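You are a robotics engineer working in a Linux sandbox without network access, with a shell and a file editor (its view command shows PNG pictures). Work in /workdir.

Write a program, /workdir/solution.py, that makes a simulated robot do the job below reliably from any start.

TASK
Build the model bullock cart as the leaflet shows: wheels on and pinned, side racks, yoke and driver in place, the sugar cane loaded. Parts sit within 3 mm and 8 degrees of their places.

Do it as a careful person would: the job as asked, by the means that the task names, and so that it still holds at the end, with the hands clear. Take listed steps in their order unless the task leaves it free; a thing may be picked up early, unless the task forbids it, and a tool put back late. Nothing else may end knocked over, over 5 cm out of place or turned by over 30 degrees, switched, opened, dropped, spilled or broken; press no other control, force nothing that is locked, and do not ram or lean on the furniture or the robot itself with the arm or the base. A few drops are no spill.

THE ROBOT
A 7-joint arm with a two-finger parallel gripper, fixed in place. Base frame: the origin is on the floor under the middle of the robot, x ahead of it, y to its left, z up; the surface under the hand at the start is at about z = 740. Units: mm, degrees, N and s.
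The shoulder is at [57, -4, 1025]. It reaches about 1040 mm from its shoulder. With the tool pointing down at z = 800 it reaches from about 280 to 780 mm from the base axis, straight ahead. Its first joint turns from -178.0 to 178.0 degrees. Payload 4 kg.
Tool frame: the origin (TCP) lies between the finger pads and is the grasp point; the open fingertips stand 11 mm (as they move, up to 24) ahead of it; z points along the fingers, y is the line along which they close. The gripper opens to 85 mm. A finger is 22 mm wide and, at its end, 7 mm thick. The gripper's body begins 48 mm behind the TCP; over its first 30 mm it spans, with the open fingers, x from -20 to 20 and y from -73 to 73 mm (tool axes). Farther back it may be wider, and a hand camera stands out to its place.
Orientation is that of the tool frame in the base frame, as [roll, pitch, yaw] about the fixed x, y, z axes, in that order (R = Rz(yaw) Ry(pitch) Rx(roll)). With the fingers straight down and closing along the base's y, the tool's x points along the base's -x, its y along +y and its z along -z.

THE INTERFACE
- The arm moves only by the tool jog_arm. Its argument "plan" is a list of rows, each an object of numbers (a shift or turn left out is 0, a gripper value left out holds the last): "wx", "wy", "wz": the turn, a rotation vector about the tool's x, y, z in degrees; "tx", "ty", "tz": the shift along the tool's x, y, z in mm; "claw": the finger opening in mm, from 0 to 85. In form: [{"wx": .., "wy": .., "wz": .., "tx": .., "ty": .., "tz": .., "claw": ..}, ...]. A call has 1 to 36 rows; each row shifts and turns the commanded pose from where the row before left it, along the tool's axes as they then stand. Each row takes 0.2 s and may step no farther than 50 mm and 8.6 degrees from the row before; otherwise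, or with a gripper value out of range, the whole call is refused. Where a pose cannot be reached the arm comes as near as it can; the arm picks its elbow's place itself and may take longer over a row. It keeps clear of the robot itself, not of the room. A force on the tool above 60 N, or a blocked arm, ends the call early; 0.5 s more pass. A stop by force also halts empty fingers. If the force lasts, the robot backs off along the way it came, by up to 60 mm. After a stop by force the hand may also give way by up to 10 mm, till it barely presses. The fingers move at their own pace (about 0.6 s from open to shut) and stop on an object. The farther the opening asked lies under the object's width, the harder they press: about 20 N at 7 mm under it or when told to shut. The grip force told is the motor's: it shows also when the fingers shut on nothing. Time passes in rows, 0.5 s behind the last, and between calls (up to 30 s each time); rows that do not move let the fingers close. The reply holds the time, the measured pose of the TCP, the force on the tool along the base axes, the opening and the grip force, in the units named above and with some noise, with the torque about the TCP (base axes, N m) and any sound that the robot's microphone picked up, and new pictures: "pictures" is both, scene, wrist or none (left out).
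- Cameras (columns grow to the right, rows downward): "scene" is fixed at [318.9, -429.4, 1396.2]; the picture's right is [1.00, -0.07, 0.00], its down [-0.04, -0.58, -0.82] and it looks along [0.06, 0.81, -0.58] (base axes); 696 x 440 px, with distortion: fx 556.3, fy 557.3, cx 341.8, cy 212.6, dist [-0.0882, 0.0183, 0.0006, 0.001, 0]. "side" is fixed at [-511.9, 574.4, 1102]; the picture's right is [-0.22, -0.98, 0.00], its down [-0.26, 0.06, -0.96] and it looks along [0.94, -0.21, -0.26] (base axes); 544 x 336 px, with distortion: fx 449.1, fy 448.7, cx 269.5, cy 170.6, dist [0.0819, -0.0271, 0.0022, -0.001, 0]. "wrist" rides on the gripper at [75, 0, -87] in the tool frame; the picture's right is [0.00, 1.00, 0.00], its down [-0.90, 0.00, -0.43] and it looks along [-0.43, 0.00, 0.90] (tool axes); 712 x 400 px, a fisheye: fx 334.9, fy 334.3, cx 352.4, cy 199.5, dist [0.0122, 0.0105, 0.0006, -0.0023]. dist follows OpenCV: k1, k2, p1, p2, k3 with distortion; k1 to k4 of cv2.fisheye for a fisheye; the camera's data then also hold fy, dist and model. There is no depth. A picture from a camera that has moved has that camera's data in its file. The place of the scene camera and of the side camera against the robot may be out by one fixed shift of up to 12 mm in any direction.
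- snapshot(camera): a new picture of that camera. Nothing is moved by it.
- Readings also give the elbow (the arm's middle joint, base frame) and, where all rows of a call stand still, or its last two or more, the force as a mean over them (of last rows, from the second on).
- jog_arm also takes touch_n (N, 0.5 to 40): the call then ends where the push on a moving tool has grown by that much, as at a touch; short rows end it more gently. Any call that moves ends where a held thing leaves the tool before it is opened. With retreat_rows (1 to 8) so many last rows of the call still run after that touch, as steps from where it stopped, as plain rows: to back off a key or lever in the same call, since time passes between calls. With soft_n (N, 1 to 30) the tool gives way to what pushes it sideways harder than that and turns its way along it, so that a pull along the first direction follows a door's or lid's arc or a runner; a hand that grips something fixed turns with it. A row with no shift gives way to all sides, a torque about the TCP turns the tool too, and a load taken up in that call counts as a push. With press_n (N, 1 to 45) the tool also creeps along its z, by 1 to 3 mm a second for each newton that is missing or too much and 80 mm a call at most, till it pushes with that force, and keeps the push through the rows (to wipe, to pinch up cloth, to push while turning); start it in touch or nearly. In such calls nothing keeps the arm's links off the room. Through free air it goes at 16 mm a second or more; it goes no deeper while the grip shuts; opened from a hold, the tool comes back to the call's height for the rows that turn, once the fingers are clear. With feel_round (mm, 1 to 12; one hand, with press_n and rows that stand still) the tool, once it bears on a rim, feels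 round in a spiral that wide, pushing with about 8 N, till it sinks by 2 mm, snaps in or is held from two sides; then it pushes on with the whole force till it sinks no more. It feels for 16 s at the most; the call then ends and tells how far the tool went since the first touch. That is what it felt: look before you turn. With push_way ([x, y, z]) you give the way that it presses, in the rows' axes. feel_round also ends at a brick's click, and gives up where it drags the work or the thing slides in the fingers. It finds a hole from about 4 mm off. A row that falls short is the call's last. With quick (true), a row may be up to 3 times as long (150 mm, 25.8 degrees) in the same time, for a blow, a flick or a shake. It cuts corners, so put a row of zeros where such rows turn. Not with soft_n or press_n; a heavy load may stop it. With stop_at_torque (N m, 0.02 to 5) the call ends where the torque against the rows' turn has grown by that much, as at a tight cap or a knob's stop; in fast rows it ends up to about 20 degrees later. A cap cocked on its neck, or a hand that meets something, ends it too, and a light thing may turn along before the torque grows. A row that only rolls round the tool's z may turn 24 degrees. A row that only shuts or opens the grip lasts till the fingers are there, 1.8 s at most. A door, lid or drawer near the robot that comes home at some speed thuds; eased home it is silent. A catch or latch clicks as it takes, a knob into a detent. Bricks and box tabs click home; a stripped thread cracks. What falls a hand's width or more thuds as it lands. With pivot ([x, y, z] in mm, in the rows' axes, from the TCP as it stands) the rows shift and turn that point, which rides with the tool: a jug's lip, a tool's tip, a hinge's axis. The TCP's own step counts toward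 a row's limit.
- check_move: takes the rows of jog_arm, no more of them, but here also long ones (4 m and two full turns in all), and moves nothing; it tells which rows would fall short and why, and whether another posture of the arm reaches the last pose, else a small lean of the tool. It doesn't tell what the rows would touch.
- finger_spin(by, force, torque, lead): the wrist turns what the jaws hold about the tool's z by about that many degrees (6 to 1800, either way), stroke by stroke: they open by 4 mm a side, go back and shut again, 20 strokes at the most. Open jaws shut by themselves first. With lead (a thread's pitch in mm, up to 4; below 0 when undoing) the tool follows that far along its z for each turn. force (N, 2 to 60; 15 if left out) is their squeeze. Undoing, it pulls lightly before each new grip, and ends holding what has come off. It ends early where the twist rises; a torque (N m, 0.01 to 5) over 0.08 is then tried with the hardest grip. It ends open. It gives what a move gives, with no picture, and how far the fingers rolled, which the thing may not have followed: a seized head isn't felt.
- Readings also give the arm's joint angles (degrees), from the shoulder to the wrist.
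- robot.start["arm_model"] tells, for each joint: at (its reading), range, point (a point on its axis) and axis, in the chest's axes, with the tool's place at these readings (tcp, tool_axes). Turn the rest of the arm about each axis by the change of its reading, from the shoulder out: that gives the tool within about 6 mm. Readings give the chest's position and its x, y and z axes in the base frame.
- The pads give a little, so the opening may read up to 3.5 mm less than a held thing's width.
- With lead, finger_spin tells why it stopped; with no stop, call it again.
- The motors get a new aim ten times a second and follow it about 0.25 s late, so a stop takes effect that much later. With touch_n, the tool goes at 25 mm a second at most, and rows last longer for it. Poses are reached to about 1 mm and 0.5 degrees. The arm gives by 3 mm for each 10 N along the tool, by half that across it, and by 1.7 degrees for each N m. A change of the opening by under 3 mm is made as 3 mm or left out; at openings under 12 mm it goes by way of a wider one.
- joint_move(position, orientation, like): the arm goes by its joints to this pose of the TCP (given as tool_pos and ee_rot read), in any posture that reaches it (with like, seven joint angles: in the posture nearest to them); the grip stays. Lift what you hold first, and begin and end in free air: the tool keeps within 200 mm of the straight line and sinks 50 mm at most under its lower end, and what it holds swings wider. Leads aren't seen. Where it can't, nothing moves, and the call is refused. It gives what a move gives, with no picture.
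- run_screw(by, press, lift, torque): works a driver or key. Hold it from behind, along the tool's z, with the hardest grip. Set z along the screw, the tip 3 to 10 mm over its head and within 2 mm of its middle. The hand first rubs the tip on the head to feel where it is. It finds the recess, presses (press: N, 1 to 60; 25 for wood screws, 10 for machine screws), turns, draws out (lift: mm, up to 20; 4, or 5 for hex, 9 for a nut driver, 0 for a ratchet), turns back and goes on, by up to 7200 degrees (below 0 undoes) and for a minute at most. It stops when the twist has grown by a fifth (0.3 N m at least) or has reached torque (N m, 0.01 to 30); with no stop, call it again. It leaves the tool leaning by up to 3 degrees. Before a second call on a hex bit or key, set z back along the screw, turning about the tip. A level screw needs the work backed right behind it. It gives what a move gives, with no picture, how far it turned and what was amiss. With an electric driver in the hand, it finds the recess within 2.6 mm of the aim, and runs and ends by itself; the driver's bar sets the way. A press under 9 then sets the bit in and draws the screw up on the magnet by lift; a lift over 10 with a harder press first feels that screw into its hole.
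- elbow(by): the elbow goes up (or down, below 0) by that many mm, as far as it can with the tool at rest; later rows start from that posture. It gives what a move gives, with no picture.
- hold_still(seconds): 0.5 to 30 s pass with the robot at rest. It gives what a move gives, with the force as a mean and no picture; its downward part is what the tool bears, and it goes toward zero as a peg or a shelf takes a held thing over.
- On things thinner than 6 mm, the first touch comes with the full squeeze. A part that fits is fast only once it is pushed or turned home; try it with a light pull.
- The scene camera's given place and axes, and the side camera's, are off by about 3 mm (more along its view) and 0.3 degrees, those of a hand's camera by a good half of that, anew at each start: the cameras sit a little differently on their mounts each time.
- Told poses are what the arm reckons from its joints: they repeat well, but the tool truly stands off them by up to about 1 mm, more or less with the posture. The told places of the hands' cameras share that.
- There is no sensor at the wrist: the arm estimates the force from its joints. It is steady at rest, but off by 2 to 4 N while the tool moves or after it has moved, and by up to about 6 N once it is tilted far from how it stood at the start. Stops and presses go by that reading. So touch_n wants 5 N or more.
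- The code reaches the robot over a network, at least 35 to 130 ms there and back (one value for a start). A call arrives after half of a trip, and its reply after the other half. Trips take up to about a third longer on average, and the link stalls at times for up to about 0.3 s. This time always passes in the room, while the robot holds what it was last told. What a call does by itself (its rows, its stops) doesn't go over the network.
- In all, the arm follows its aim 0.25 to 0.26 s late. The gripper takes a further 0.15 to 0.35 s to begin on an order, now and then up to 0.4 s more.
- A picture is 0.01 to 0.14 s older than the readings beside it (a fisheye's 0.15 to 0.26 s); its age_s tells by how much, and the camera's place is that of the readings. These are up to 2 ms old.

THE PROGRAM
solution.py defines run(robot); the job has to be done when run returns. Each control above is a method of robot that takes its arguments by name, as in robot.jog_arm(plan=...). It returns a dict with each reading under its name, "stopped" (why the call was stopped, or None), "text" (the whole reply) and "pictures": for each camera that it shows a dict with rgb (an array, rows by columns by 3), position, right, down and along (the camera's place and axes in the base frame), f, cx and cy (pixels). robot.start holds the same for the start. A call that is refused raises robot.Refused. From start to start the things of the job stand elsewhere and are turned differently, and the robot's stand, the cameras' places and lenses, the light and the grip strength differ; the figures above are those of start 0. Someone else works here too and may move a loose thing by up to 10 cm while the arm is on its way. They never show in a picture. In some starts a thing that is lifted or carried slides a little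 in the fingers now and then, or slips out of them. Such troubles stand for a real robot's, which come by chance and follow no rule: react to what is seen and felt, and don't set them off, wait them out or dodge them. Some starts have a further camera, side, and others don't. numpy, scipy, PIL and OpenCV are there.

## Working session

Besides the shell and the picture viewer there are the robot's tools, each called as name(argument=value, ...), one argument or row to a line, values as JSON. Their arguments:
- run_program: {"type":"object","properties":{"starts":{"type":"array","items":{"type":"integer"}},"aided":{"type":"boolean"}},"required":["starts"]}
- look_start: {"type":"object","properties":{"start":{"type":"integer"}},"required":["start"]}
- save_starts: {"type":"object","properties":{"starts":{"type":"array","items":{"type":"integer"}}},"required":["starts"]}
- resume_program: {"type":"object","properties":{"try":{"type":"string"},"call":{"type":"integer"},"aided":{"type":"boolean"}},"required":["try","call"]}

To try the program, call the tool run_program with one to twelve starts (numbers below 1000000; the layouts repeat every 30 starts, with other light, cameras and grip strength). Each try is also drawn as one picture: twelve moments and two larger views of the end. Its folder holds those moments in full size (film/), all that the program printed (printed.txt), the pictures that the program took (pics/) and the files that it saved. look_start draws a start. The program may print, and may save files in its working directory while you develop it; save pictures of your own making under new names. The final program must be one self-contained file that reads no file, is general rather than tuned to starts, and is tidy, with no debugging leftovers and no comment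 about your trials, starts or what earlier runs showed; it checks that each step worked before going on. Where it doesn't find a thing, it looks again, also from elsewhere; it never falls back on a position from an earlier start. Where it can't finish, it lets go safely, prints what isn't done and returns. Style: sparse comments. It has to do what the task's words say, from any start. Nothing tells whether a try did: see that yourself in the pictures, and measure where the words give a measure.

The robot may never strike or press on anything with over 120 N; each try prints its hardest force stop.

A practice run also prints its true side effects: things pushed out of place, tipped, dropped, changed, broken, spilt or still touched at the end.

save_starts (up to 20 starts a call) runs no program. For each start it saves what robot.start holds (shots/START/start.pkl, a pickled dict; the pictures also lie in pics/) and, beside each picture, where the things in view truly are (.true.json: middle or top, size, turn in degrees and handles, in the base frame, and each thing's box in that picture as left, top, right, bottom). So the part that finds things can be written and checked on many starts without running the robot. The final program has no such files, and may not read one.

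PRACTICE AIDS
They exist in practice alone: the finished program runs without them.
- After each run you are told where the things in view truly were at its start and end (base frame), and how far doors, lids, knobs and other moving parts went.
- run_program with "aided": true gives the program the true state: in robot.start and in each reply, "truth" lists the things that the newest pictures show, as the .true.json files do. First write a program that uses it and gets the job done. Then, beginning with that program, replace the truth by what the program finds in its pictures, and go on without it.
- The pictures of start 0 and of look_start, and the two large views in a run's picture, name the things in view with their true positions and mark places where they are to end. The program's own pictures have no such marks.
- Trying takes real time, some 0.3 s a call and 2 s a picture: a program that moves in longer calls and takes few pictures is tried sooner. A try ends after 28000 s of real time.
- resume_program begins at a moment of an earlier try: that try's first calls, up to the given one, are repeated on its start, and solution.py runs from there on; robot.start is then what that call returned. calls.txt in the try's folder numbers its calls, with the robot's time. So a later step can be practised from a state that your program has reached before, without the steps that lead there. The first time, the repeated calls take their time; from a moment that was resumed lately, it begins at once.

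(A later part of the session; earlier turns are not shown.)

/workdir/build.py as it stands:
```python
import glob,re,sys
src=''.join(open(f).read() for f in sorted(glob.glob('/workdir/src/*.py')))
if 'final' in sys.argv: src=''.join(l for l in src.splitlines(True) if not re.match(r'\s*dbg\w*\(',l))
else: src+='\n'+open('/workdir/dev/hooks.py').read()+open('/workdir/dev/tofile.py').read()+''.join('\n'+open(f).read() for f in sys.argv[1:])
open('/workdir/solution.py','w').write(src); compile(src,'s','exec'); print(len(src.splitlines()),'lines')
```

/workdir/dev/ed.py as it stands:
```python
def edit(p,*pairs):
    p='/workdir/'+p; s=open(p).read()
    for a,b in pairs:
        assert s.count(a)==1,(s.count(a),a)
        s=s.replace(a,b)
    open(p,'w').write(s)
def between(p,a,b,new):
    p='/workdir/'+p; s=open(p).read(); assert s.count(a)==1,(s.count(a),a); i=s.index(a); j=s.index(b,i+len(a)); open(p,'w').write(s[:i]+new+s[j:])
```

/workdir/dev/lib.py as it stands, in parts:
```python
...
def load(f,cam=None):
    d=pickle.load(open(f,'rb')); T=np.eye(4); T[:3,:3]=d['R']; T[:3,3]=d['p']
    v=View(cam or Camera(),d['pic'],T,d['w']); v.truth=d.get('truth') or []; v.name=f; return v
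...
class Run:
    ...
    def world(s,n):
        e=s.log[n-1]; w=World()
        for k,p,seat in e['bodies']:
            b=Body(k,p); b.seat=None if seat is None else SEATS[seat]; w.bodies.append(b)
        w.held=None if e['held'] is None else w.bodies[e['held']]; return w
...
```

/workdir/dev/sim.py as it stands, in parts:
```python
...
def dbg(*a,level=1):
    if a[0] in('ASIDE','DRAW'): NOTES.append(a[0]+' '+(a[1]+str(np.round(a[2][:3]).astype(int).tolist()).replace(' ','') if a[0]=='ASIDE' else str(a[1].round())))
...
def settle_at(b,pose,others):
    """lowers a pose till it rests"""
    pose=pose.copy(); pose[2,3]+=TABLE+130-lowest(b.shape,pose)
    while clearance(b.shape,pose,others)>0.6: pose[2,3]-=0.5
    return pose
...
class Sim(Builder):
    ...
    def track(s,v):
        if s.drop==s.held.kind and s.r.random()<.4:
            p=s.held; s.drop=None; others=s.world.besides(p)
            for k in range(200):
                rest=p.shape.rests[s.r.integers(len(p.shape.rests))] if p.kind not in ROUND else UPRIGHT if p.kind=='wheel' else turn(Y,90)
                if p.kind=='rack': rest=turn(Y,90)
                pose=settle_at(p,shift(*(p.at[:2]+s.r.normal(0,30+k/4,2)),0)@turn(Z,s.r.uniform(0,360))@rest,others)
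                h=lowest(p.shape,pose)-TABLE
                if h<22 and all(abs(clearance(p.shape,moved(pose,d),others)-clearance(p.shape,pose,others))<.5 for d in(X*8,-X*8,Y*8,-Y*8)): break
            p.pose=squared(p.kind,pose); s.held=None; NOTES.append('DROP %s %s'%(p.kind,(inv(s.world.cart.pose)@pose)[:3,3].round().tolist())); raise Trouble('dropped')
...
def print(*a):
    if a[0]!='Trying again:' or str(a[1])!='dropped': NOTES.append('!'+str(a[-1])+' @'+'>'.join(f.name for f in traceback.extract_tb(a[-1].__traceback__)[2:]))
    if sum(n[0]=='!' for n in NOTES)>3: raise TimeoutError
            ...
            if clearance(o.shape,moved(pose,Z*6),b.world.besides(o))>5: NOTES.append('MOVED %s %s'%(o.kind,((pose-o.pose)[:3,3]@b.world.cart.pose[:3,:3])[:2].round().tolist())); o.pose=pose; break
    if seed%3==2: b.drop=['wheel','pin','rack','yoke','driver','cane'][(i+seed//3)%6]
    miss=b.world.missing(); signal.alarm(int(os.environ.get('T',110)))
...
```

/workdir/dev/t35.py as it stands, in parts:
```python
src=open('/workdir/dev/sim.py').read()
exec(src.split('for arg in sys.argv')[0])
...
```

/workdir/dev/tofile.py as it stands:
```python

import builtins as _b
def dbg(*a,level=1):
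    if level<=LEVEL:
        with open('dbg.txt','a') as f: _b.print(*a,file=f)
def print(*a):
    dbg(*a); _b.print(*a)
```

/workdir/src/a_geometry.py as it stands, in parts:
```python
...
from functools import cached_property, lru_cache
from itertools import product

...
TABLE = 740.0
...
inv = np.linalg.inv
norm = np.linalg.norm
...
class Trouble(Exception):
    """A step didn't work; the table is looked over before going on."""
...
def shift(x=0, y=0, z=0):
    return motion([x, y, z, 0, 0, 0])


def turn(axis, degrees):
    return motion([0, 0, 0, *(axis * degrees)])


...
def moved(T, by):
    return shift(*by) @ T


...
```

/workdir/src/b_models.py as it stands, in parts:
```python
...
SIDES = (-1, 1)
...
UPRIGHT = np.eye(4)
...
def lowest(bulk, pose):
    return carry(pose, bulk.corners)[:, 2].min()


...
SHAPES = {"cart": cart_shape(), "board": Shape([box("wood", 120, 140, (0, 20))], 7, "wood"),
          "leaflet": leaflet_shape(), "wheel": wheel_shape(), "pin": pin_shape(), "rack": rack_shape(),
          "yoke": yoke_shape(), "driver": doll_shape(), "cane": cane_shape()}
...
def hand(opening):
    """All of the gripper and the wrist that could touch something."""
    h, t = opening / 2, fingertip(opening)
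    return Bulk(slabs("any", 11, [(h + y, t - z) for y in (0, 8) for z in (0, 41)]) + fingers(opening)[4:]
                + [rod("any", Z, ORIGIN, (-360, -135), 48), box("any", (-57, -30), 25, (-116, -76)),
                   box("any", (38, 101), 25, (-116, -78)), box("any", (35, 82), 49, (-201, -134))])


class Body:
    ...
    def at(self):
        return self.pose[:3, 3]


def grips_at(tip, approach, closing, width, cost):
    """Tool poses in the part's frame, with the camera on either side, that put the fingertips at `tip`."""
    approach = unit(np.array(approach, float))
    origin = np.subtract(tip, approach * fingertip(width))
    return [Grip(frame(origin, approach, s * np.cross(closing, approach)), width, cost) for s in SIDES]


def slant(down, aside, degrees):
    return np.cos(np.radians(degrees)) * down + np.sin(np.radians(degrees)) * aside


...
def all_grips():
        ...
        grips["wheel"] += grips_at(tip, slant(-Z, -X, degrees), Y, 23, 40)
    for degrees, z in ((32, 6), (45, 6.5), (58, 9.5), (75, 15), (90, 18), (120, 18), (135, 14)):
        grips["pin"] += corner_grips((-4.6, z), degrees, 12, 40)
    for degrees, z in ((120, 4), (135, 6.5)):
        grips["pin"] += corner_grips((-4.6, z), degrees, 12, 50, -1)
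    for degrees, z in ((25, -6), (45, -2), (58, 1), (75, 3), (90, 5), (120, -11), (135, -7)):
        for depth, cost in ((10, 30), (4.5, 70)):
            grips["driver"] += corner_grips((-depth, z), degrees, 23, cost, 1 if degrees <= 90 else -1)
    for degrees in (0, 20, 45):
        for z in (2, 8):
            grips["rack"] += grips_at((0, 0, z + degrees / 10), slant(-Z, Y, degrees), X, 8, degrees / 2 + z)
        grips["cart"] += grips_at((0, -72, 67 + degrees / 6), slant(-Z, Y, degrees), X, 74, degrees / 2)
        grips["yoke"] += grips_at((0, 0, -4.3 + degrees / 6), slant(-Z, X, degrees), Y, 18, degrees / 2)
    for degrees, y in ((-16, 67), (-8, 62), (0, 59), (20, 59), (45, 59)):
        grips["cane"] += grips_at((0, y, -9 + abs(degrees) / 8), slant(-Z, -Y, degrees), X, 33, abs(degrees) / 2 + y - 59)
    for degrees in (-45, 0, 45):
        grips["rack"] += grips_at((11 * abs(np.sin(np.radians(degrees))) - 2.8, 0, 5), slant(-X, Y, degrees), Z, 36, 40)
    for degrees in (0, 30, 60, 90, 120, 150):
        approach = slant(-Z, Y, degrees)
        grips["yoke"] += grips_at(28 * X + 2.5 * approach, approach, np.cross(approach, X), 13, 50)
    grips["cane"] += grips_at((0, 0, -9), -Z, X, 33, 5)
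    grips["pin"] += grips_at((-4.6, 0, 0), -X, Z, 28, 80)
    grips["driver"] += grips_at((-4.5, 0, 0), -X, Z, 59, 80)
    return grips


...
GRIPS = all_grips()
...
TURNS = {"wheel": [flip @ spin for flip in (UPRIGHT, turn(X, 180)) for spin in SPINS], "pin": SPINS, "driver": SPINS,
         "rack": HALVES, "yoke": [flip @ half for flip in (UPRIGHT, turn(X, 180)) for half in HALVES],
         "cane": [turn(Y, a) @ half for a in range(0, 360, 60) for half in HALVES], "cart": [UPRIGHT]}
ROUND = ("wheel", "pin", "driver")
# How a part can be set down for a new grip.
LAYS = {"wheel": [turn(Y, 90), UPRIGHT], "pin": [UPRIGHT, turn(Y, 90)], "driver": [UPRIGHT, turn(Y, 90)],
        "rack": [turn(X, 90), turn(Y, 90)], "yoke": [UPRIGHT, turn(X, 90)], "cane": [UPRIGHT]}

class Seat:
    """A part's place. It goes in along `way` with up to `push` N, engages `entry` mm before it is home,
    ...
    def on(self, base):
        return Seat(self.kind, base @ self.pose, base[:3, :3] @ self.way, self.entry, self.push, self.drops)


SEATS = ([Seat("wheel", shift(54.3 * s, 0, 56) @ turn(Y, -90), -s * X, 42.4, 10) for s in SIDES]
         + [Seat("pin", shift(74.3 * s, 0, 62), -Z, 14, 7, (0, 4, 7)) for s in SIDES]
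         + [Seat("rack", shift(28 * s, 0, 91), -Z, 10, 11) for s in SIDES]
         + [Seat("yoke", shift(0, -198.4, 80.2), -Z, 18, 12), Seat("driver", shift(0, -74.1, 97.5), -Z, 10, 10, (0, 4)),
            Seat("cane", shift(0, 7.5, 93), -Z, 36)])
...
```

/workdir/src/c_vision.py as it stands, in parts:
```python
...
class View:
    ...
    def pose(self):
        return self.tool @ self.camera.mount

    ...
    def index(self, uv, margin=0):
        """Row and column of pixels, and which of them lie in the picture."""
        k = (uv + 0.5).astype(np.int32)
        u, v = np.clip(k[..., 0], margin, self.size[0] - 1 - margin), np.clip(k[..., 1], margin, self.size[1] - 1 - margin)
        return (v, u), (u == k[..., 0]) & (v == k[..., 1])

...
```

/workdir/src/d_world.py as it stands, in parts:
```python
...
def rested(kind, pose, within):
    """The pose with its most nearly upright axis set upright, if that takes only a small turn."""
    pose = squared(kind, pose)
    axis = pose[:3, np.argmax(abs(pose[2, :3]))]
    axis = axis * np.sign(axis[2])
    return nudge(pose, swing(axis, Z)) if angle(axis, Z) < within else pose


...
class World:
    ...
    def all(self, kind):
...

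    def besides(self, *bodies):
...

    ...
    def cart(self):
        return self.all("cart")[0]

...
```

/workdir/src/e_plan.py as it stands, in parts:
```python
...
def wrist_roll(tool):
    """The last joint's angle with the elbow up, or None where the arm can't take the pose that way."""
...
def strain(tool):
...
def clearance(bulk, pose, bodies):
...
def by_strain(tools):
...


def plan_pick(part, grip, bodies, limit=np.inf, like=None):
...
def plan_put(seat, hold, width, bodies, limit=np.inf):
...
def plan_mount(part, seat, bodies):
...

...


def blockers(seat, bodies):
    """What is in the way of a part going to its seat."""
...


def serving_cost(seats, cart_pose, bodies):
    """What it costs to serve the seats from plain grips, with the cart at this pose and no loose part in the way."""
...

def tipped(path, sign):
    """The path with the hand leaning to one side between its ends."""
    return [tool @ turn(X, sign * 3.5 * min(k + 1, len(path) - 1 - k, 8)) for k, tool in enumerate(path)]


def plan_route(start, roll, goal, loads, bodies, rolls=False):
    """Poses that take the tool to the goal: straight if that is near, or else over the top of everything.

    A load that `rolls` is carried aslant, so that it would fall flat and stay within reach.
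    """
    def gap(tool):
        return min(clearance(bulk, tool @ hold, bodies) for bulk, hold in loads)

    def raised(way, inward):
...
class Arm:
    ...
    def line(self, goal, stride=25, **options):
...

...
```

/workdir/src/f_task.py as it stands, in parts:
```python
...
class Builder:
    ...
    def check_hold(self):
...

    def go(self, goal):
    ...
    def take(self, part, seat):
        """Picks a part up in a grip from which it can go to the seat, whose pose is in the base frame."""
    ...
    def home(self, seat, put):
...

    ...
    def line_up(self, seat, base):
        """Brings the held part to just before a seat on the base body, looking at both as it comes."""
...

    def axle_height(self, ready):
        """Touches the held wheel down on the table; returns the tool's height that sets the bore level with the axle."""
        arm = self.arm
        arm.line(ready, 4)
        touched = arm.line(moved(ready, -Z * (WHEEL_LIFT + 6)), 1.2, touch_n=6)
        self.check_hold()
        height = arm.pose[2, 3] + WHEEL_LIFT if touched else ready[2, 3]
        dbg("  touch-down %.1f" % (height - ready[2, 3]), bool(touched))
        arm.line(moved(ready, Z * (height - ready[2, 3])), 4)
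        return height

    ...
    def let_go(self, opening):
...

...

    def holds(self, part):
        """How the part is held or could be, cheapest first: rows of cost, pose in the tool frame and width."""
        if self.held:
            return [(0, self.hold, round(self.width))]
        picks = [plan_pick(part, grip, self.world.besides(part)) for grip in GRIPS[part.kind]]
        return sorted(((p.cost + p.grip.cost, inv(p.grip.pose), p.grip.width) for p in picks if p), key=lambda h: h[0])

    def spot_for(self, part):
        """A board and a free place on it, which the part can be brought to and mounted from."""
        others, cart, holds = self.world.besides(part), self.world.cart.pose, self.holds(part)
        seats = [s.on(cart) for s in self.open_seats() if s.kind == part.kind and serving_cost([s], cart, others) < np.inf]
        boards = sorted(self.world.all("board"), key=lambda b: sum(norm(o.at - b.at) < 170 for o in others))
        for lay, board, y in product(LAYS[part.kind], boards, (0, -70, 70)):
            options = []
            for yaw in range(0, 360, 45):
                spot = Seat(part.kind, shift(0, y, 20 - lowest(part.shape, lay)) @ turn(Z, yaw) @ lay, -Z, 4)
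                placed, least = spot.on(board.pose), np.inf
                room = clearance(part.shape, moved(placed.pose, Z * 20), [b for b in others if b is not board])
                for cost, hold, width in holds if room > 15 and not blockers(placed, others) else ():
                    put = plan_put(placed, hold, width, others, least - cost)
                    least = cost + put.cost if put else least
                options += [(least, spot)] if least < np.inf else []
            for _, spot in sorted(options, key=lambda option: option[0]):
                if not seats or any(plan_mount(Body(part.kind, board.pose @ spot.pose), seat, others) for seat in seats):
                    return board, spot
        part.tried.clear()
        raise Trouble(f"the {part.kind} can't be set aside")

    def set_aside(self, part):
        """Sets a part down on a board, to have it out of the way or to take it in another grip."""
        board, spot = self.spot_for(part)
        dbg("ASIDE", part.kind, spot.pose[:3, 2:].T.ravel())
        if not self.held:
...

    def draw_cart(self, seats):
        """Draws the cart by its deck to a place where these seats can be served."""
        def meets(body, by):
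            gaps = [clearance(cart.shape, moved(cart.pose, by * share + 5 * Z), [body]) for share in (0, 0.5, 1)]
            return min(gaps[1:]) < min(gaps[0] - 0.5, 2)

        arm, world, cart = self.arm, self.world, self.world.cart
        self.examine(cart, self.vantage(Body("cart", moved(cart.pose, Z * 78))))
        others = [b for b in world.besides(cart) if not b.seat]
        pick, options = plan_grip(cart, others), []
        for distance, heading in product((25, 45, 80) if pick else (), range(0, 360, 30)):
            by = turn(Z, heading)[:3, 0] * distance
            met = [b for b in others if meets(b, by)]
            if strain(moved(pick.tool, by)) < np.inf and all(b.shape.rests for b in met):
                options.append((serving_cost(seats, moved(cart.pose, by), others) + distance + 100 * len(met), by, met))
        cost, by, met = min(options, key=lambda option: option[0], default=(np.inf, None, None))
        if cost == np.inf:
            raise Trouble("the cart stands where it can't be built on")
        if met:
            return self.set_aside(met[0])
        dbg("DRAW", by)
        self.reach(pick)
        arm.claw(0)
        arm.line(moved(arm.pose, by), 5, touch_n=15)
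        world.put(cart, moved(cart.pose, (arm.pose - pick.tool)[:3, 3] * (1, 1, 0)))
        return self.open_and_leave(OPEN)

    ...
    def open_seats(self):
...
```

```bash
cd /workdir; export OMP_NUM_THREADS=1 OPENBLAS_NUM_THREADS=1
cat > dev/t42.py <<'EOF'
exec(open('/workdir/dev/lib.py').read())
for arg in sys.argv[2:]:
    B=[]
    for k,p,s in pickle.load(open('/tmp/simworld_%s.pkl'%arg,'rb')):
        b=Body(k,p); b.seat=None if s is None else SEATS[s]; B.append(b)
    w=World(); w.bodies=B; kind=sys.argv[1]; cart=w.cart.pose
    part=min([b for b in w.all(kind) if not b.seat],key=lambda b:abs(b.pose[2,2])); O=w.besides(part)
    print(arg,'part at',part.at,'r %.0f'%norm(part.at[:2]),'in cart',(inv(cart)@part.pose)[:3].round(1).tolist())
    for k,g in enumerate(GRIPS[kind]):
        T=part.pose@np.array(TURNS[kind])@g.pose; S=by_strain(T); p=plan_pick(part,g,O)
        puts=[plan_put(s.on(cart),inv(g.pose),g.width,O) for s in SEATS if s.kind==kind and not any(b.seat is s for b in B)]
        if S or any(puts): print('  g%d'%k,'strain',[round(c) for c,_ in S[:3]],'clear',[round(clearance(hand(g.width),T[j],O),1) for _,j in S[:3]],'pick',p and round(p.cost),'put',[q and round(q.cost) for q in puts],
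            'lays',[[ (lambda c:round(c) if c<999 else '-')(min([(plan_put(Seat(kind,shift(0,0,20-lowest(part.shape,lay))@turn(Z,yaw)@lay,-Z,4).on(b.pose),inv(g.pose),g.width,O) or [9999])[0] for yaw in range(0,360,45)])) for b in w.all('board')] for lay in LAYS[kind]] if p else '')
EOF
python dev/t42.py rack 2:2 8:2 20:2; python dev/t42.py yoke 3:2 21:2 15:2
```

```text
2:2 part at [573.4 295.9 765. ] r 645 in cart [[0.0, -0.5, -0.9, 217.9], [0.0, -0.9, 0.5, -55.7], [-1.0, -0.0, -0.0, 25.1]]
  g0 strain [] clear [] pick None put [23] lays 
  g1 strain [] clear [] pick None put [23] lays 
  g2 strain [] clear [] pick None put [16] lays 
  g3 strain [] clear [] pick None put [16] lays 
  g5 strain [] clear [] pick None put [27] lays 
  g7 strain [] clear [] pick None put [19] lays 
  g14 strain [0] clear [np.float64(1.7)] pick 9 put [None] lays [['-', '-'], [34, 34]]
8:2 part at [405.9 591.6 757. ] r 717 in cart [[0.0, 0.6, 0.8, -106.5], [-0.0, 0.8, -0.6, 59.1], [-1.0, 0.0, 0.0, 15.6]]
  g0 strain [] clear [] pick None put [23] lays 
  g1 strain [] clear [] pick None put [23] lays 
  g2 strain [] clear [] pick None put [16] lays 
  g3 strain [] clear [] pick None put [16] lays 
  g5 strain [] clear [] pick None put [27] lays 
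  g7 strain [] clear [] pick None put [19] lays 
  g12 strain [14] clear [np.float64(0.3)] pick None put [None] lays 
  g13 strain [18] clear [np.float64(1.3)] pick None put [None] lays 
  g14 strain [7] clear [np.float64(-7.0)] pick None put [None] lays 
  g15 strain [0] clear [np.float64(-7.0)] pick None put [None] lays 
20:2 part at [676.8 282.1 756. ] r 733 in cart [[0.0, 0.8, 0.6, 118.9], [-0.0, 0.6, -0.8, 84.2], [-1.0, -0.0, 0.0, 15.6]]
  g0 strain [] clear [] pick None put [23] lays 
  g1 strain [] clear [] pick None put [23] lays 
  g2 strain [] clear [] pick None put [16] lays 
  g3 strain [] clear [] pick None put [16] lays 
  g4 strain [] clear [] pick None put [30] lays 
  g5 strain [] clear [] pick None put [27] lays 
  g6 strain [] clear [] pick None put [23] lays 
  g7 strain [] clear [] pick None put [19] lays 
  g12 strain [14] clear [np.float64(-27.3)] pick None put [None] lays 
  g13 strain [20] clear [np.float64(-27.3)] pick None put [None] lays 
  g14 strain [10] clear [np.float64(-0.1)] pick 44 put [None] lays [['-', '-'], [34, 34]]
  g15 strain [0] clear [np.float64(9.8)] pick 7 put [None] lays [['-', '-'], [34, 34]]
3:2 part at [497.9  73.5 749.5] r 503 in cart [[0.9, -0.0, -0.4, 73.7], [-0.4, 0.0, -0.9, -334.2], [0.0, 1.0, 0.0, 10.0]]
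  g0 strain [] clear [] pick None put [24] lays 
  g1 strain [] clear [] pick None put [24] lays 
  g2 strain [] clear [] pick None put [21] lays 
  g3 strain [] clear [] pick None put [21] lays 
  g10 strain [6] clear [np.float64(-9.4)] pick None put [None] lays 
  g11 strain [6] clear [np.float64(-9.4)] pick None put [None] lays 
  g12 strain [0, 3] clear [np.float64(7.0), np.float64(4.6)] pick 6 put [None] lays [['-', '-'], [12, 12]]
  g13 strain [0, 1] clear [np.float64(4.6), np.float64(7.0)] pick 7 put [None] lays [['-', '-'], [12, 23]]
  g14 strain [6] clear [np.float64(-7.8)] pick None put [None] lays 
  g15 strain [6] clear [np.float64(-7.8)] pick None put [None] lays 
21:2 part at [291.1 513.3 794.4] r 590 in cart [[1.0, -0.1, -0.0, -298.9], [0.1, 1.0, 0.0, -140.4], [0.0, -0.0, 1.0, 54.0]]
  g0 strain [0, 0] clear [20.0, 20.0] pick 4 put [24] lays [[23, 23], ['-', '-']]
  g1 strain [0, 0] clear [20.0, 20.0] pick 4 put [24] lays [[23, 23], ['-', '-']]
  g2 strain [3, 9] clear [20.0, 20.0] pick 7 put [24] lays [[33, 32], ['-', '-']]
  g3 strain [3, 3] clear [20.0, 20.0] pick 7 put [21] lays [[30, 32], ['-', '-']]
  g4 strain [21, 22] clear [20.0, 20.0] pick 26 put [None] lays [[49, 49], ['-', '-']]
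  g5 strain [13, 14] clear [20.0, 20.0] pick 18 put [None] lays [[40, 44], ['-', '-']]
  g6 strain [0, 1] clear [20.0, 20.0] pick 4 put [None] lays [[16, 16], ['-', '-']]
  g7 strain [0, 0] clear [20.0, 20.0] pick 4 put [None] lays [[16, 16], ['-', '-']]
  g16 strain [22] clear [20.0] pick None put [None] lays 
  g17 strain [6, 22] clear [20.0, 20.0] pick 11 put [None] lays [['-', '-'], ['-', '-']]
15:2 part at [299.  265.4 757.6] r 400 in cart [[0.1, 1.0, 0.0, -65.9], [-1.0, 0.1, 0.0, -226.1], [0.0, -0.0, 1.0, 18.3]]
  g0 strain [0] clear [np.float64(-12.6)] pick None put [24] lays 
  g1 strain [0] clear [np.float64(-12.6)] pick None put [24] lays 
  g2 strain [] clear [] pick None put [27] lays 
  g3 strain [3] clear [np.float64(-11.5)] pick None put [21] lays 
  g5 strain [14] clear [np.float64(-17.4)] pick None put [None] lays 
  g6 strain [0] clear [np.float64(-7.2)] pick None put [None] lays 
  g7 strain [0] clear [np.float64(-11.6)] pick None put [None] lays 
  g8 strain [6, 10] clear [np.float64(-0.7), np.float64(-14.1)] pick None put [None] lays 
  g9 strain [6, 8] clear [np.float64(-14.1), np.float64(-0.7)] pick None put [None] lays 
  g10 strain [24, 24] clear [np.float64(-4.8), np.float64(-37.4)] pick None put [None] lays 
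  g11 strain [24, 24] clear [np.float64(-4.8), np.float64(-37.4)] pick None put [None] lays 
  g14 strain [24, 24] clear [np.float64(-4.5), np.float64(-36.6)] pick None put [None] lays 
  g15 strain [24, 24] clear [np.float64(-4.5), np.float64(-36.6)] pick None put [None] lays 
  g16 strain [6, 10] clear [np.float64(-14.8), np.float64(-1.5)] pick None put [None] lays 
  g17 strain [6, 7] clear [np.float64(-1.5), np.float64(-14.8)] pick None put [None] lays 
```

```bash
cd /workdir; export OMP_NUM_THREADS=1 OPENBLAS_NUM_THREADS=1
cat > /tmp/t.py <<'EOF'
exec(open('/workdir/dev/lib.py').read())
def W(arg):
    w=World()
    for k,p,s in pickle.load(open('/tmp/simworld_%s.pkl'%arg,'rb')):
        b=Body(k,p); b.seat=None if s is None else SEATS[s]; w.bodies.append(b)
    return w
w=W('2:2'); cart=w.cart.pose; part=min(w.all('rack'),key=lambda b:abs(b.pose[2,2])); O=w.besides(part)
for s in SEATS[4:6]:
  seat=s.on(cart)
  for k in range(8,12):
    g=GRIPS['rack'][k]
    for T in seat.pose@np.array(TURNS['rack'])@g.pose:
        print(k,'strain',strain(T),wrist_roll(T),T[:3,2],T[:3,0],[(o.kind,round(clearance(hand(14),T,[o]))) for o in O if clearance(hand(14),T,[o])<5])
w=W('3:2'); part=w.all('yoke')[0]; O=w.besides(part)
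for k in range(8,16):
    g=GRIPS['yoke'][k]
    for T in part.pose@np.array(TURNS['yoke'])@g.pose:
        if strain(T)<999: print(k,T[:3,2],T[:3,3]-part.at,lowest(hand(13),T)-740,[(o.kind,round(clearance(hand(14),T,[o]))) for o in O if clearance(hand(14),T,[o])<lowest(hand(14),T)-741])
EOF
python /tmp/t.py;  python dev/t42.py pin 19:2 25:2
```

```text
8 strain inf None [ 0.5  0.5 -0.7] [-0.5 -0.5 -0.7] [('wheel', 0)]
8 strain inf None [-0.5 -0.5 -0.7] [ 0.5  0.5 -0.7] [('wheel', 0)]
9 strain inf None [ 0.5  0.5 -0.7] [0.5 0.5 0.7] [('wheel', 0)]
9 strain inf None [-0.5 -0.5 -0.7] [-0.5 -0.5  0.7] [('wheel', 0)]
10 strain inf None [ 0.5  0.5 -0.7] [-0.5 -0.5 -0.7] [('wheel', 5)]
10 strain inf None [-0.5 -0.5 -0.7] [ 0.5  0.5 -0.7] [('wheel', 5)]
11 strain inf None [ 0.5  0.5 -0.7] [0.5 0.5 0.7] [('wheel', 5)]
11 strain inf None [-0.5 -0.5 -0.7] [-0.5 -0.5  0.7] [('wheel', 5)]
8 strain inf None [ 0.5  0.5 -0.7] [-0.5 -0.5 -0.7] [('rack', 3), ('wheel', 0)]
8 strain inf None [-0.5 -0.5 -0.7] [ 0.5  0.5 -0.7] [('rack', 3), ('wheel', 0)]
9 strain inf None [ 0.5  0.5 -0.7] [0.5 0.5 0.7] [('rack', 3), ('wheel', 0)]
9 strain inf None [-0.5 -0.5 -0.7] [-0.5 -0.5  0.7] [('rack', 3), ('wheel', 0)]
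10 strain inf None [ 0.5  0.5 -0.7] [-0.5 -0.5 -0.7] [('rack', 3), ('wheel', 5)]
10 strain inf None [-0.5 -0.5 -0.7] [ 0.5  0.5 -0.7] [('rack', 3), ('wheel', 5)]
11 strain inf None [ 0.5  0.5 -0.7] [0.5 0.5 0.7] [('rack', 3), ('wheel', 5)]
11 strain inf None [-0.5 -0.5 -0.7] [-0.5 -0.5  0.7] [('rack', 3), ('wheel', 5)]
10 [-0.4 -0.3 -0.9] [ 25.4 -16.1  19. ] 0.08493649055333208 [('cart', -2), ('driver', -9)]
11 [-0.4 -0.3 -0.9] [ 25.4 -16.1  19. ] 0.08493649055333208 [('driver', -9)]
12 [-0.  0. -1.] [-16.5  22.6  22. ] 7.0 []
12 [-0. -0. -1.] [ 16.5 -22.6  22. ] 7.0 [('driver', 4)]
13 [-0.  0. -1.] [-16.5  22.6  22. ] 7.0 []
13 [-0. -0. -1.] [ 16.5 -22.6  22. ] 7.0 [('driver', 4)]
14 [-0.4 -0.3 -0.9] [-7.7 29.1 19. ] 0.08493649055344576 [('cart', -8)]
15 [-0.4 -0.3 -0.9] [-7.7 29.1 19. ] 0.08493649055344576 [('cart', -8)]
19:2 part at [154.  648.  761.9] r 666 in cart [[0.0, -0.7, -0.7, -286.0], [0.0, 0.7, -0.7, -96.1], [1.0, 0.0, 0.0, 21.9]]
  g0 strain [] clear [] pick None put [38] lays 
  g1 strain [] clear [] pick None put [37] lays 
  g2 strain [] clear [] pick None put [42] lays 
  g3 strain [] clear [] pick None put [42] lays 
  g4 strain [28, 36, 49] clear [np.float64(-2.7), np.float64(-6.2), np.float64(-6.2)] pick None put [48] lays 
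  g5 strain [22, 23, 26] clear [np.float64(-17.6), np.float64(-17.6), np.float64(-17.4)] pick None put [51] lays 
  g6 strain [17, 27, 38] clear [np.float64(-2.7), np.float64(-6.2), np.float64(-9.7)] pick None put [76] lays 
  g7 strain [14, 15, 18] clear [np.float64(-2.7), np.float64(-6.2), np.float64(-9.1)] pick None put [80] lays 
  g8 strain [8, 17] clear [np.float64(-2.7), np.float64(-6.2)] pick None put [None] lays 
  g9 strain [7, 8, 12] clear [np.float64(-2.7), np.float64(-6.2), np.float64(-9.1)] pick None put [None] lays 
  g10 strain [2, 3] clear [np.float64(-2.7), np.float64(-6.2)] pick None put [None] lays 
  g11 strain [2, 3, 7] clear [np.float64(-2.7), np.float64(-6.2), np.float64(-9.1)] pick None put [None] lays 
  g12 strain [0, 2] clear [np.float64(-2.7), np.float64(-6.2)] pick None put [None] lays 
  g13 strain [0, 2] clear [np.float64(-2.7), np.float64(-6.2)] pick None put [None] lays 
  g14 strain [6, 7, 11] clear [np.float64(-6.6), np.float64(-10.0), np.float64(-9.3)] pick None put [None] lays 
  g15 strain [9, 17, 33] clear [np.float64(-6.6), np.float64(-10.0), np.float64(-8.8)] pick None put [None] lays 
  g16 strain [15, 18, 24] clear [np.float64(-8.9), np.float64(-11.2), np.float64(-13.2)] pick None put [None] lays 
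  g17 strain [26, 42, 43] clear [np.float64(-7.9), np.float64(-8.1), np.float64(-13.0)] pick None put [None] lays 
  g18 strain [6, 7, 11] clear [np.float64(-2.7), np.float64(-6.2), np.float64(-9.1)] pick None put [None] lays 
  g19 strain [9, 17, 33] clear [np.float64(-2.7), np.float64(-6.2), np.float64(-9.8)] pick None put [None] lays 
  g20 strain [15, 18, 24] clear [np.float64(-6.2), np.float64(-9.1), np.float64(-9.7)] pick None put [None] lays 
  g21 strain [26, 38, 42] clear [np.float64(-6.2), np.float64(-2.7), np.float64(-14.8)] pick None put [None] lays 
  g22 strain [0, 2] clear [np.float64(-2.7), np.float64(-5.4)] pick None put [None] lays 
25:2 part at [293.7 582.  762.5] r 652 in cart [[0.0, -0.7, -0.7, -302.0], [-0.0, 0.7, -0.7, -103.3], [1.0, 0.0, 0.0, 21.8]]
  g0 strain [] clear [] pick None put [37] lays 
  g1 strain [] clear [] pick None put [38] lays 
  g2 strain [] clear [] pick None put [43] lays 
  g3 strain [] clear [] pick None put [43] lays 
  g4 strain [25, 26, 32] clear [np.float64(-6.2), np.float64(-9.1), np.float64(-2.7)] pick None put [49] lays 
  g5 strain [22, 23, 23] clear [np.float64(-17.6), np.float64(-18.1), np.float64(-17.6)] pick None put [49] lays 
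  g6 strain [15, 19, 22] clear [np.float64(-6.2), np.float64(-2.7), np.float64(-9.1)] pick None put [76] lays 
  g7 strain [13, 15, 15] clear [np.float64(-2.7), np.float64(-6.2), np.float64(-6.2)] pick None put [78] lays 
  g8 strain [7, 8, 18] clear [np.float64(-2.7), np.float64(-6.2), np.float64(-6.2)] pick None put [None] lays 
  g9 strain [7, 8, 8] clear [np.float64(-2.7), np.float64(-6.2), np.float64(-6.2)] pick None put [None] lays 
  g10 strain [1, 3, 3] clear [np.float64(-2.7), np.float64(-6.2), np.float64(-6.2)] pick None put [None] lays 
  g11 strain [1, 3, 3] clear [np.float64(-2.7), np.float64(-6.2), np.float64(-6.2)] pick None put [None] lays 
  g12 strain [0, 2, 6] clear [np.float64(-2.7), np.float64(-6.2), np.float64(-9.1)] pick None put [None] lays 
  g13 strain [0, 6, 8] clear [np.float64(-2.7), np.float64(-6.2), np.float64(-6.2)] pick None put [None] lays 
  g14 strain [7, 8, 11] clear [np.float64(-10.0), np.float64(-6.6), np.float64(-9.3)] pick None put [None] lays 
  g15 strain [14, 20, 34] clear [np.float64(-6.6), np.float64(-10.0), np.float64(-8.8)] pick None put [None] lays 
  g16 strain [16, 18, 24] clear [np.float64(-8.9), np.float64(-11.2), np.float64(-13.2)] pick None put [None] lays 
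  g17 strain [28, 46] clear [np.float64(-7.9), np.float64(-13.0)] pick None put [None] lays 
  g18 strain [6, 7, 11] clear [np.float64(-2.7), np.float64(-6.2), np.float64(-9.1)] pick None put [None] lays 
  g19 strain [12, 20, 34] clear [np.float64(-2.7), np.float64(-6.2), np.float64(-9.8)] pick None put [None] lays 
  g20 strain [15, 18, 24] clear [np.float64(-6.2), np.float64(-9.1), np.float64(-9.7)] pick None put [None] lays 
  g21 strain [27, 45] clear [np.float64(-6.2), np.float64(-14.7)] pick None put [None] lays 
  g22 strain [0, 2, 6] clear [np.float64(-2.7), np.float64(-5.4), np.float64(-7.6)] pick None put [None] lays 
  g23 strain [6, 13, 16] clear [np.float64(-7.6), np.float64(-5.4), np.float64(-2.7)] pick None put [None] lays 
```

```bash
cd /workdir; export OMP_NUM_THREADS=1 OPENBLAS_NUM_THREADS=1
python - <<'EOF'
import sys; sys.path.insert(0,'dev')
from ed import *
edit('src/b_models.py',
('''    for degrees in (0, 20, 45):
        for z in (2, 8):
            grips["rack"] += grips_at((0, 0, z + degrees / 10), slant(-Z, Y, degrees), X, 8, degrees / 2 + z)
''','''    for degrees, z in ((0, 2), (0, 8), (18, 4), (18, 10), (25, 10), (32, 10), (45, 12)):
        grips["rack"] += grips_at((0, 0, z), slant(-Z, Y, degrees), X, 8, degrees / 2 + z)
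    for degrees in (0, 20, 45):
'''),
('''    for degrees in (-45, 0, 45):
        grips["rack"] += grips_at((11 * abs(np.sin(np.radians(degrees))) - 2.8, 0, 5), slant(-X, Y, degrees), Z, 36, 40)
    for degrees in (0, 30, 60, 90, 120, 150):
        approach = slant(-Z, Y, degrees)
        grips["yoke"] += grips_at(28 * X + 2.5 * approach, approach, np.cross(approach, X), 13, 50)
''','''    for (degrees, y), s in product(((0, 18), (28, 0), (28, -22), (45, 0), (45, -22)), SIDES):
        tip = (11 * np.sin(np.radians(degrees)) - 2.8, s * y, 5)
        grips["rack"] += grips_at(tip, slant(-X, s * Y, degrees), Z, 36, 40 + abs(y) / 2)
    for degrees, (x, lean) in product((0, 20, 70, 90, 110, 160), ((28, 0), (48, 25))):
        down = slant(-Z, Y, degrees)
        grips["yoke"] += grips_at(x * X + (2.5 - lean / 12) * down, slant(down, -X, lean), np.cross(down, X), 13, 50 + lean)
'''),
('''"yoke": [UPRIGHT, turn(X, 90)], "cane": [UPRIGHT]}''','''"yoke": [UPRIGHT, turn(X, 40), turn(X, 90)], "cane": [UPRIGHT]}'''),
('''# How a part can be set down for a new grip.''','''# How a part can be set down for a new grip; the yoke, set down on an edge, falls upright.'''))
edit('src/a_geometry.py',('from itertools import product','from itertools import islice, product'))
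edit('src/e_plan.py',('''def plan_route(''','''def holds_on(part, bodies):
    """How a part could be held, cheapest first: rows of cost, pose in the tool frame and width."""
    picks = [plan_pick(part, grip, bodies) for grip in GRIPS[part.kind]]
    return sorted(((p.cost + p.grip.cost, inv(p.grip.pose), p.grip.width) for p in picks if p), key=lambda h: h[0])


def spots(kind, holds, bodies):
    """Boards and free places on them where a part can be set down from one of these holds, the best first."""
    shape = SHAPES[kind]
    boards = sorted((b for b in bodies if b.kind == "board"), key=lambda b: sum(norm(o.at - b.at) < 170 for o in bodies))
    for lay, board, (x, y) in product(LAYS[kind], boards, ((0, 0), (0, -70), (0, 70), (-60, -70), (60, -70))):
        options = []
        for yaw in range(0, 360, 45):
            spot = Seat(kind, shift(x, y, 20 - lowest(shape, lay)) @ turn(Z, yaw) @ lay, -Z, 4, drops=(0, 5))
            placed, least = spot.on(board.pose), np.inf
            room = clearance(shape, moved(placed.pose, Z * 20), [b for b in bodies if b is not board])
            for cost, hold, width in holds if room > 15 and not blockers(placed, bodies) else ():
                put = plan_put(placed, hold, width, bodies, least - cost)
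                least = cost + put.cost if put else least
            options += [(least, spot)] if least < np.inf else []
        yield from ((board, spot) for _, spot in sorted(options, key=lambda option: option[0]))


def plan_regrip(kind, holds, seats, bodies, stops):
    """The first of so many places to set a part down at, after the last of which it can be mounted."""
    for board, spot in islice(spots(kind, holds, bodies), 60 if stops == 1 else 12):
        part = Body(kind, rested(kind, board.pose @ spot.pose, 44))
        if not seats or (any(plan_mount(part, seat, bodies) for seat in seats) if stops == 1
                         else plan_regrip(kind, holds_on(part, bodies), seats, bodies, stops - 1)):
            return board, spot
    return None


def tipped_PLACEHOLDER
def plan_route('''))
s=open('/workdir/src/e_plan.py').read()
i=s.index('def tipped(path'); j=s.index('def holds_on'); t=s[i:j]; s=s[:i]+s[j:]; s=s.replace('def tipped_PLACEHOLDER\n',t); open('/workdir/src/e_plan.py','w').write(s)
between('src/f_task.py','    def holds(self, part):','    def draw_cart(','''    def spot_for(self, part):
        """A board and a free place on it, which the part can be brought to and go on from."""
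        others, cart = self.world.besides(part), self.world.cart.pose
        holds = [(0, self.hold, round(self.width))] if self.held else holds_on(part, others)
        seats = [s.on(cart) for s in self.open_seats() if s.kind == part.kind and serving_cost([s], cart, others) < np.inf]
        for stops in (1, 2):
            found = plan_regrip(part.kind, holds, seats, others, stops)
            if found:
                return found
        part.tried.clear()
        raise Trouble(f"the {part.kind} can't be set aside")

    def set_aside(self, part):
        """Sets a part down on a board, to have it out of the way or to take it in another grip."""
        board, spot = self.spot_for(part)
        dbg("ASIDE", part.kind, spot.pose[2, :3], spot.pose[:3, 3])
        if not self.held:
            self.take(part, spot.on(board.pose))
        put = self.line_up(spot, board)
        if self.arm.line(moved(self.home(spot.on(board.pose), put), -Z * (0 if put.drop else 4)), 1.2, touch_n=spot.push):
            self.arm.line(moved(self.arm.pose, Z * 1))
        self.check_hold()
        self.let_go(put.opening)

''')
edit('dev/sim.py',('''    def axle_height''','''    def let_go(s,o):
        p=Builder.let_go(s,o)
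        if any(norm(p.at[:2]-b.at[:2])<130 for b in s.world.all('board')): p.pose=settle_at(p,rested(p.kind,p.pose,44),s.world.all('board'))
        return p
    def axle_height'''),("rest=p.shape.rests[s.r.integers(len(p.shape.rests))] if","rest=p.shape.rests[-1] if"),
("if seed%3==2: b.drop=['wheel','pin','rack','yoke','driver','cane'][(i+seed//3)%6]","if seed%3==2: b.drop=os.environ.get('DROP') or ['wheel','pin','rack','yoke','driver','cane'][(i+seed//3)%6]"),
("s.r.random()<.4","s.r.random()<.5"))
EOF
export T=200; (echo 2:2 3:2 8:2 9:2 14:2 15:2 19:2 20:2 21:2 25:2 26:2 27:2 | xargs -P2 -n2 python dev/sim.py > /tmp/sim2.txt 2>&1; cat /tmp/sim2.txt | cut -c1-330)
```

```text
2:2 ok 37s pics 93 unreach 7  | DROP rack [175.0, -17.0, 25.0]; ASIDE rack[0,1,0]; rack:g28/45°/+16
8:2 ok 70s pics 105 unreach 8  | DROP rack [-111.0, -3.0, 16.0]; ASIDE rack[-1,0,0]; rack:g16/0°/+9; ASIDE rack[0,1,0]; rack:g32/44°/+16; driver:g2/65°/+16
3:2 ok 39s pics 104 unreach 0  | DROP yoke [-110.0, -165.0, 18.0]; ASIDE yoke[0,1,1]; yoke:g22/20°/+16; put yoke d5 c46; ASIDE cane[0,0,1]
9:2 ok 35s pics 93 unreach 0  | DROP yoke [275.0, -219.0, 29.0]; ASIDE yoke[0,1,1]; yoke:g14/20°/+16; put yoke d5 c48
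14:2 ok 34s pics 103 unreach 0  | ASIDE driver[0,0,1]; pin:g4/31°/+16; DROP rack [218.0, 3.0, 25.0]; ASIDE rack[0,1,0]; rack:g26/45°/+16
19:2 ok 40s pics 94 unreach 0  | DROP pin [-123.0, 84.0, 6.0]; ASIDE pin[-1,0,0]; pin:g22/15°/+16; pin:g4/58°/+16
15:2 FAIL 38s pics 85 unreach 0  | ASIDE wheel[-1,0,0]; wheel:g5/31°/+16; DROP yoke [-69.0, -227.0, 21.0]; !the yoke can't be set aside @fill>set_aside>spot_for; TIMEOUT <module>>build>print
21:2 ok 44s pics 123 unreach 0  | ASIDE wheel[-1,0,0]; wheel:g5/31°/+16; ASIDE wheel[-1,0,0]; wheel:g6/46°/+16; DROP yoke [273.0, -159.0, 29.0]; ASIDE yoke[0,1,1]; yoke:g22/20°/+5; put yoke d5 c46; ASIDE cane[0,0,1]
25:2 ok 44s pics 104 unreach 0  | DROP pin [-86.0, -55.0, 17.0]; pin:g5/31°/+5; ASIDE pin[-1,0,0]; pin:g10/21°/+16; put pin d5 c39; pin:g4/57°/+16; ASIDE cane[0,0,1]
26:2 ok 46s pics 105 unreach 0  | pin:g5/31°/+16; put pin d4 c86; DROP rack [98.0, -92.0, 16.0]; ASIDE rack[-1,0,0]; rack:g16/0°/+5; ASIDE rack[0,1,0]; rack:g26/45°/+16; rack:g11/58°/+16
20:2 ok 140s pics 114 unreach 6  | pin:g4/31°/+16; DROP rack [134.0, 14.0, 25.0]; ASIDE rack[-1,0,0]; rack:g15/0°/+16; ASIDE rack[0,1,0]; rack:g28/44°/+16; ASIDE driver[-1,0,0]; driver:g19/0°/+16; driver:g6/45°/+16
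27:2 ok 34s pics 93 unreach 0  | DROP yoke [311.0, -165.0, 28.0]; ASIDE yoke[0,1,1]; yoke:g15/20°/+5; put yoke d5 c47
```

```bash
cd /workdir; cat > dev/x_upset.py <<'EOF'
_mount=Builder.mount; UPSET=set()
def _upset(self,seat):
    kind=seat.kind
    if kind not in ('rack','yoke') or kind in UPSET: return _mount(self,seat)
    UPSET.add(kind); part=self.held; O=self.world.besides(part); r=np.random.default_rng(int(self.world.cart.at[0]))
    for k in range(3000):
        tilt=turn(Y,25) if kind=='rack' else turn(X,62)
        pose=self.world.cart.pose@shift(r.uniform(90,260),r.uniform(-200,60),0)@turn(Z,r.uniform(0,360))@tilt
        pose[2,3]+=TABLE+60-lowest(part.shape,pose)
        tool=pose@inv(self.hold)
        if strain(tool)<60 and min(clearance(SHAPES['wheel'],shift(*pose[:2,3],TABLE+h),[o for o in O if o.kind!='board']) for h in (35,50))>15:
            while clearance(hand(50),tool,O)>6 and clearance(part.shape,tool@self.hold,O)>4: tool=moved(tool,-Z)
            if strain(tool@shift(z=-40))<99 and clearance(hand(50),tool,O)>4: break
    dbg('UPSET',kind,k,(tool@self.hold)[:3,3])
    self.go(tool@shift(z=-40)); self.arm.line(tool,5); self.let_go(50); self.world.bodies.remove(part)
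    raise Trouble('upset')
Builder.mount=_upset
EOF
python build.py dev/x_upset.py
```

```text
1968 lines
```

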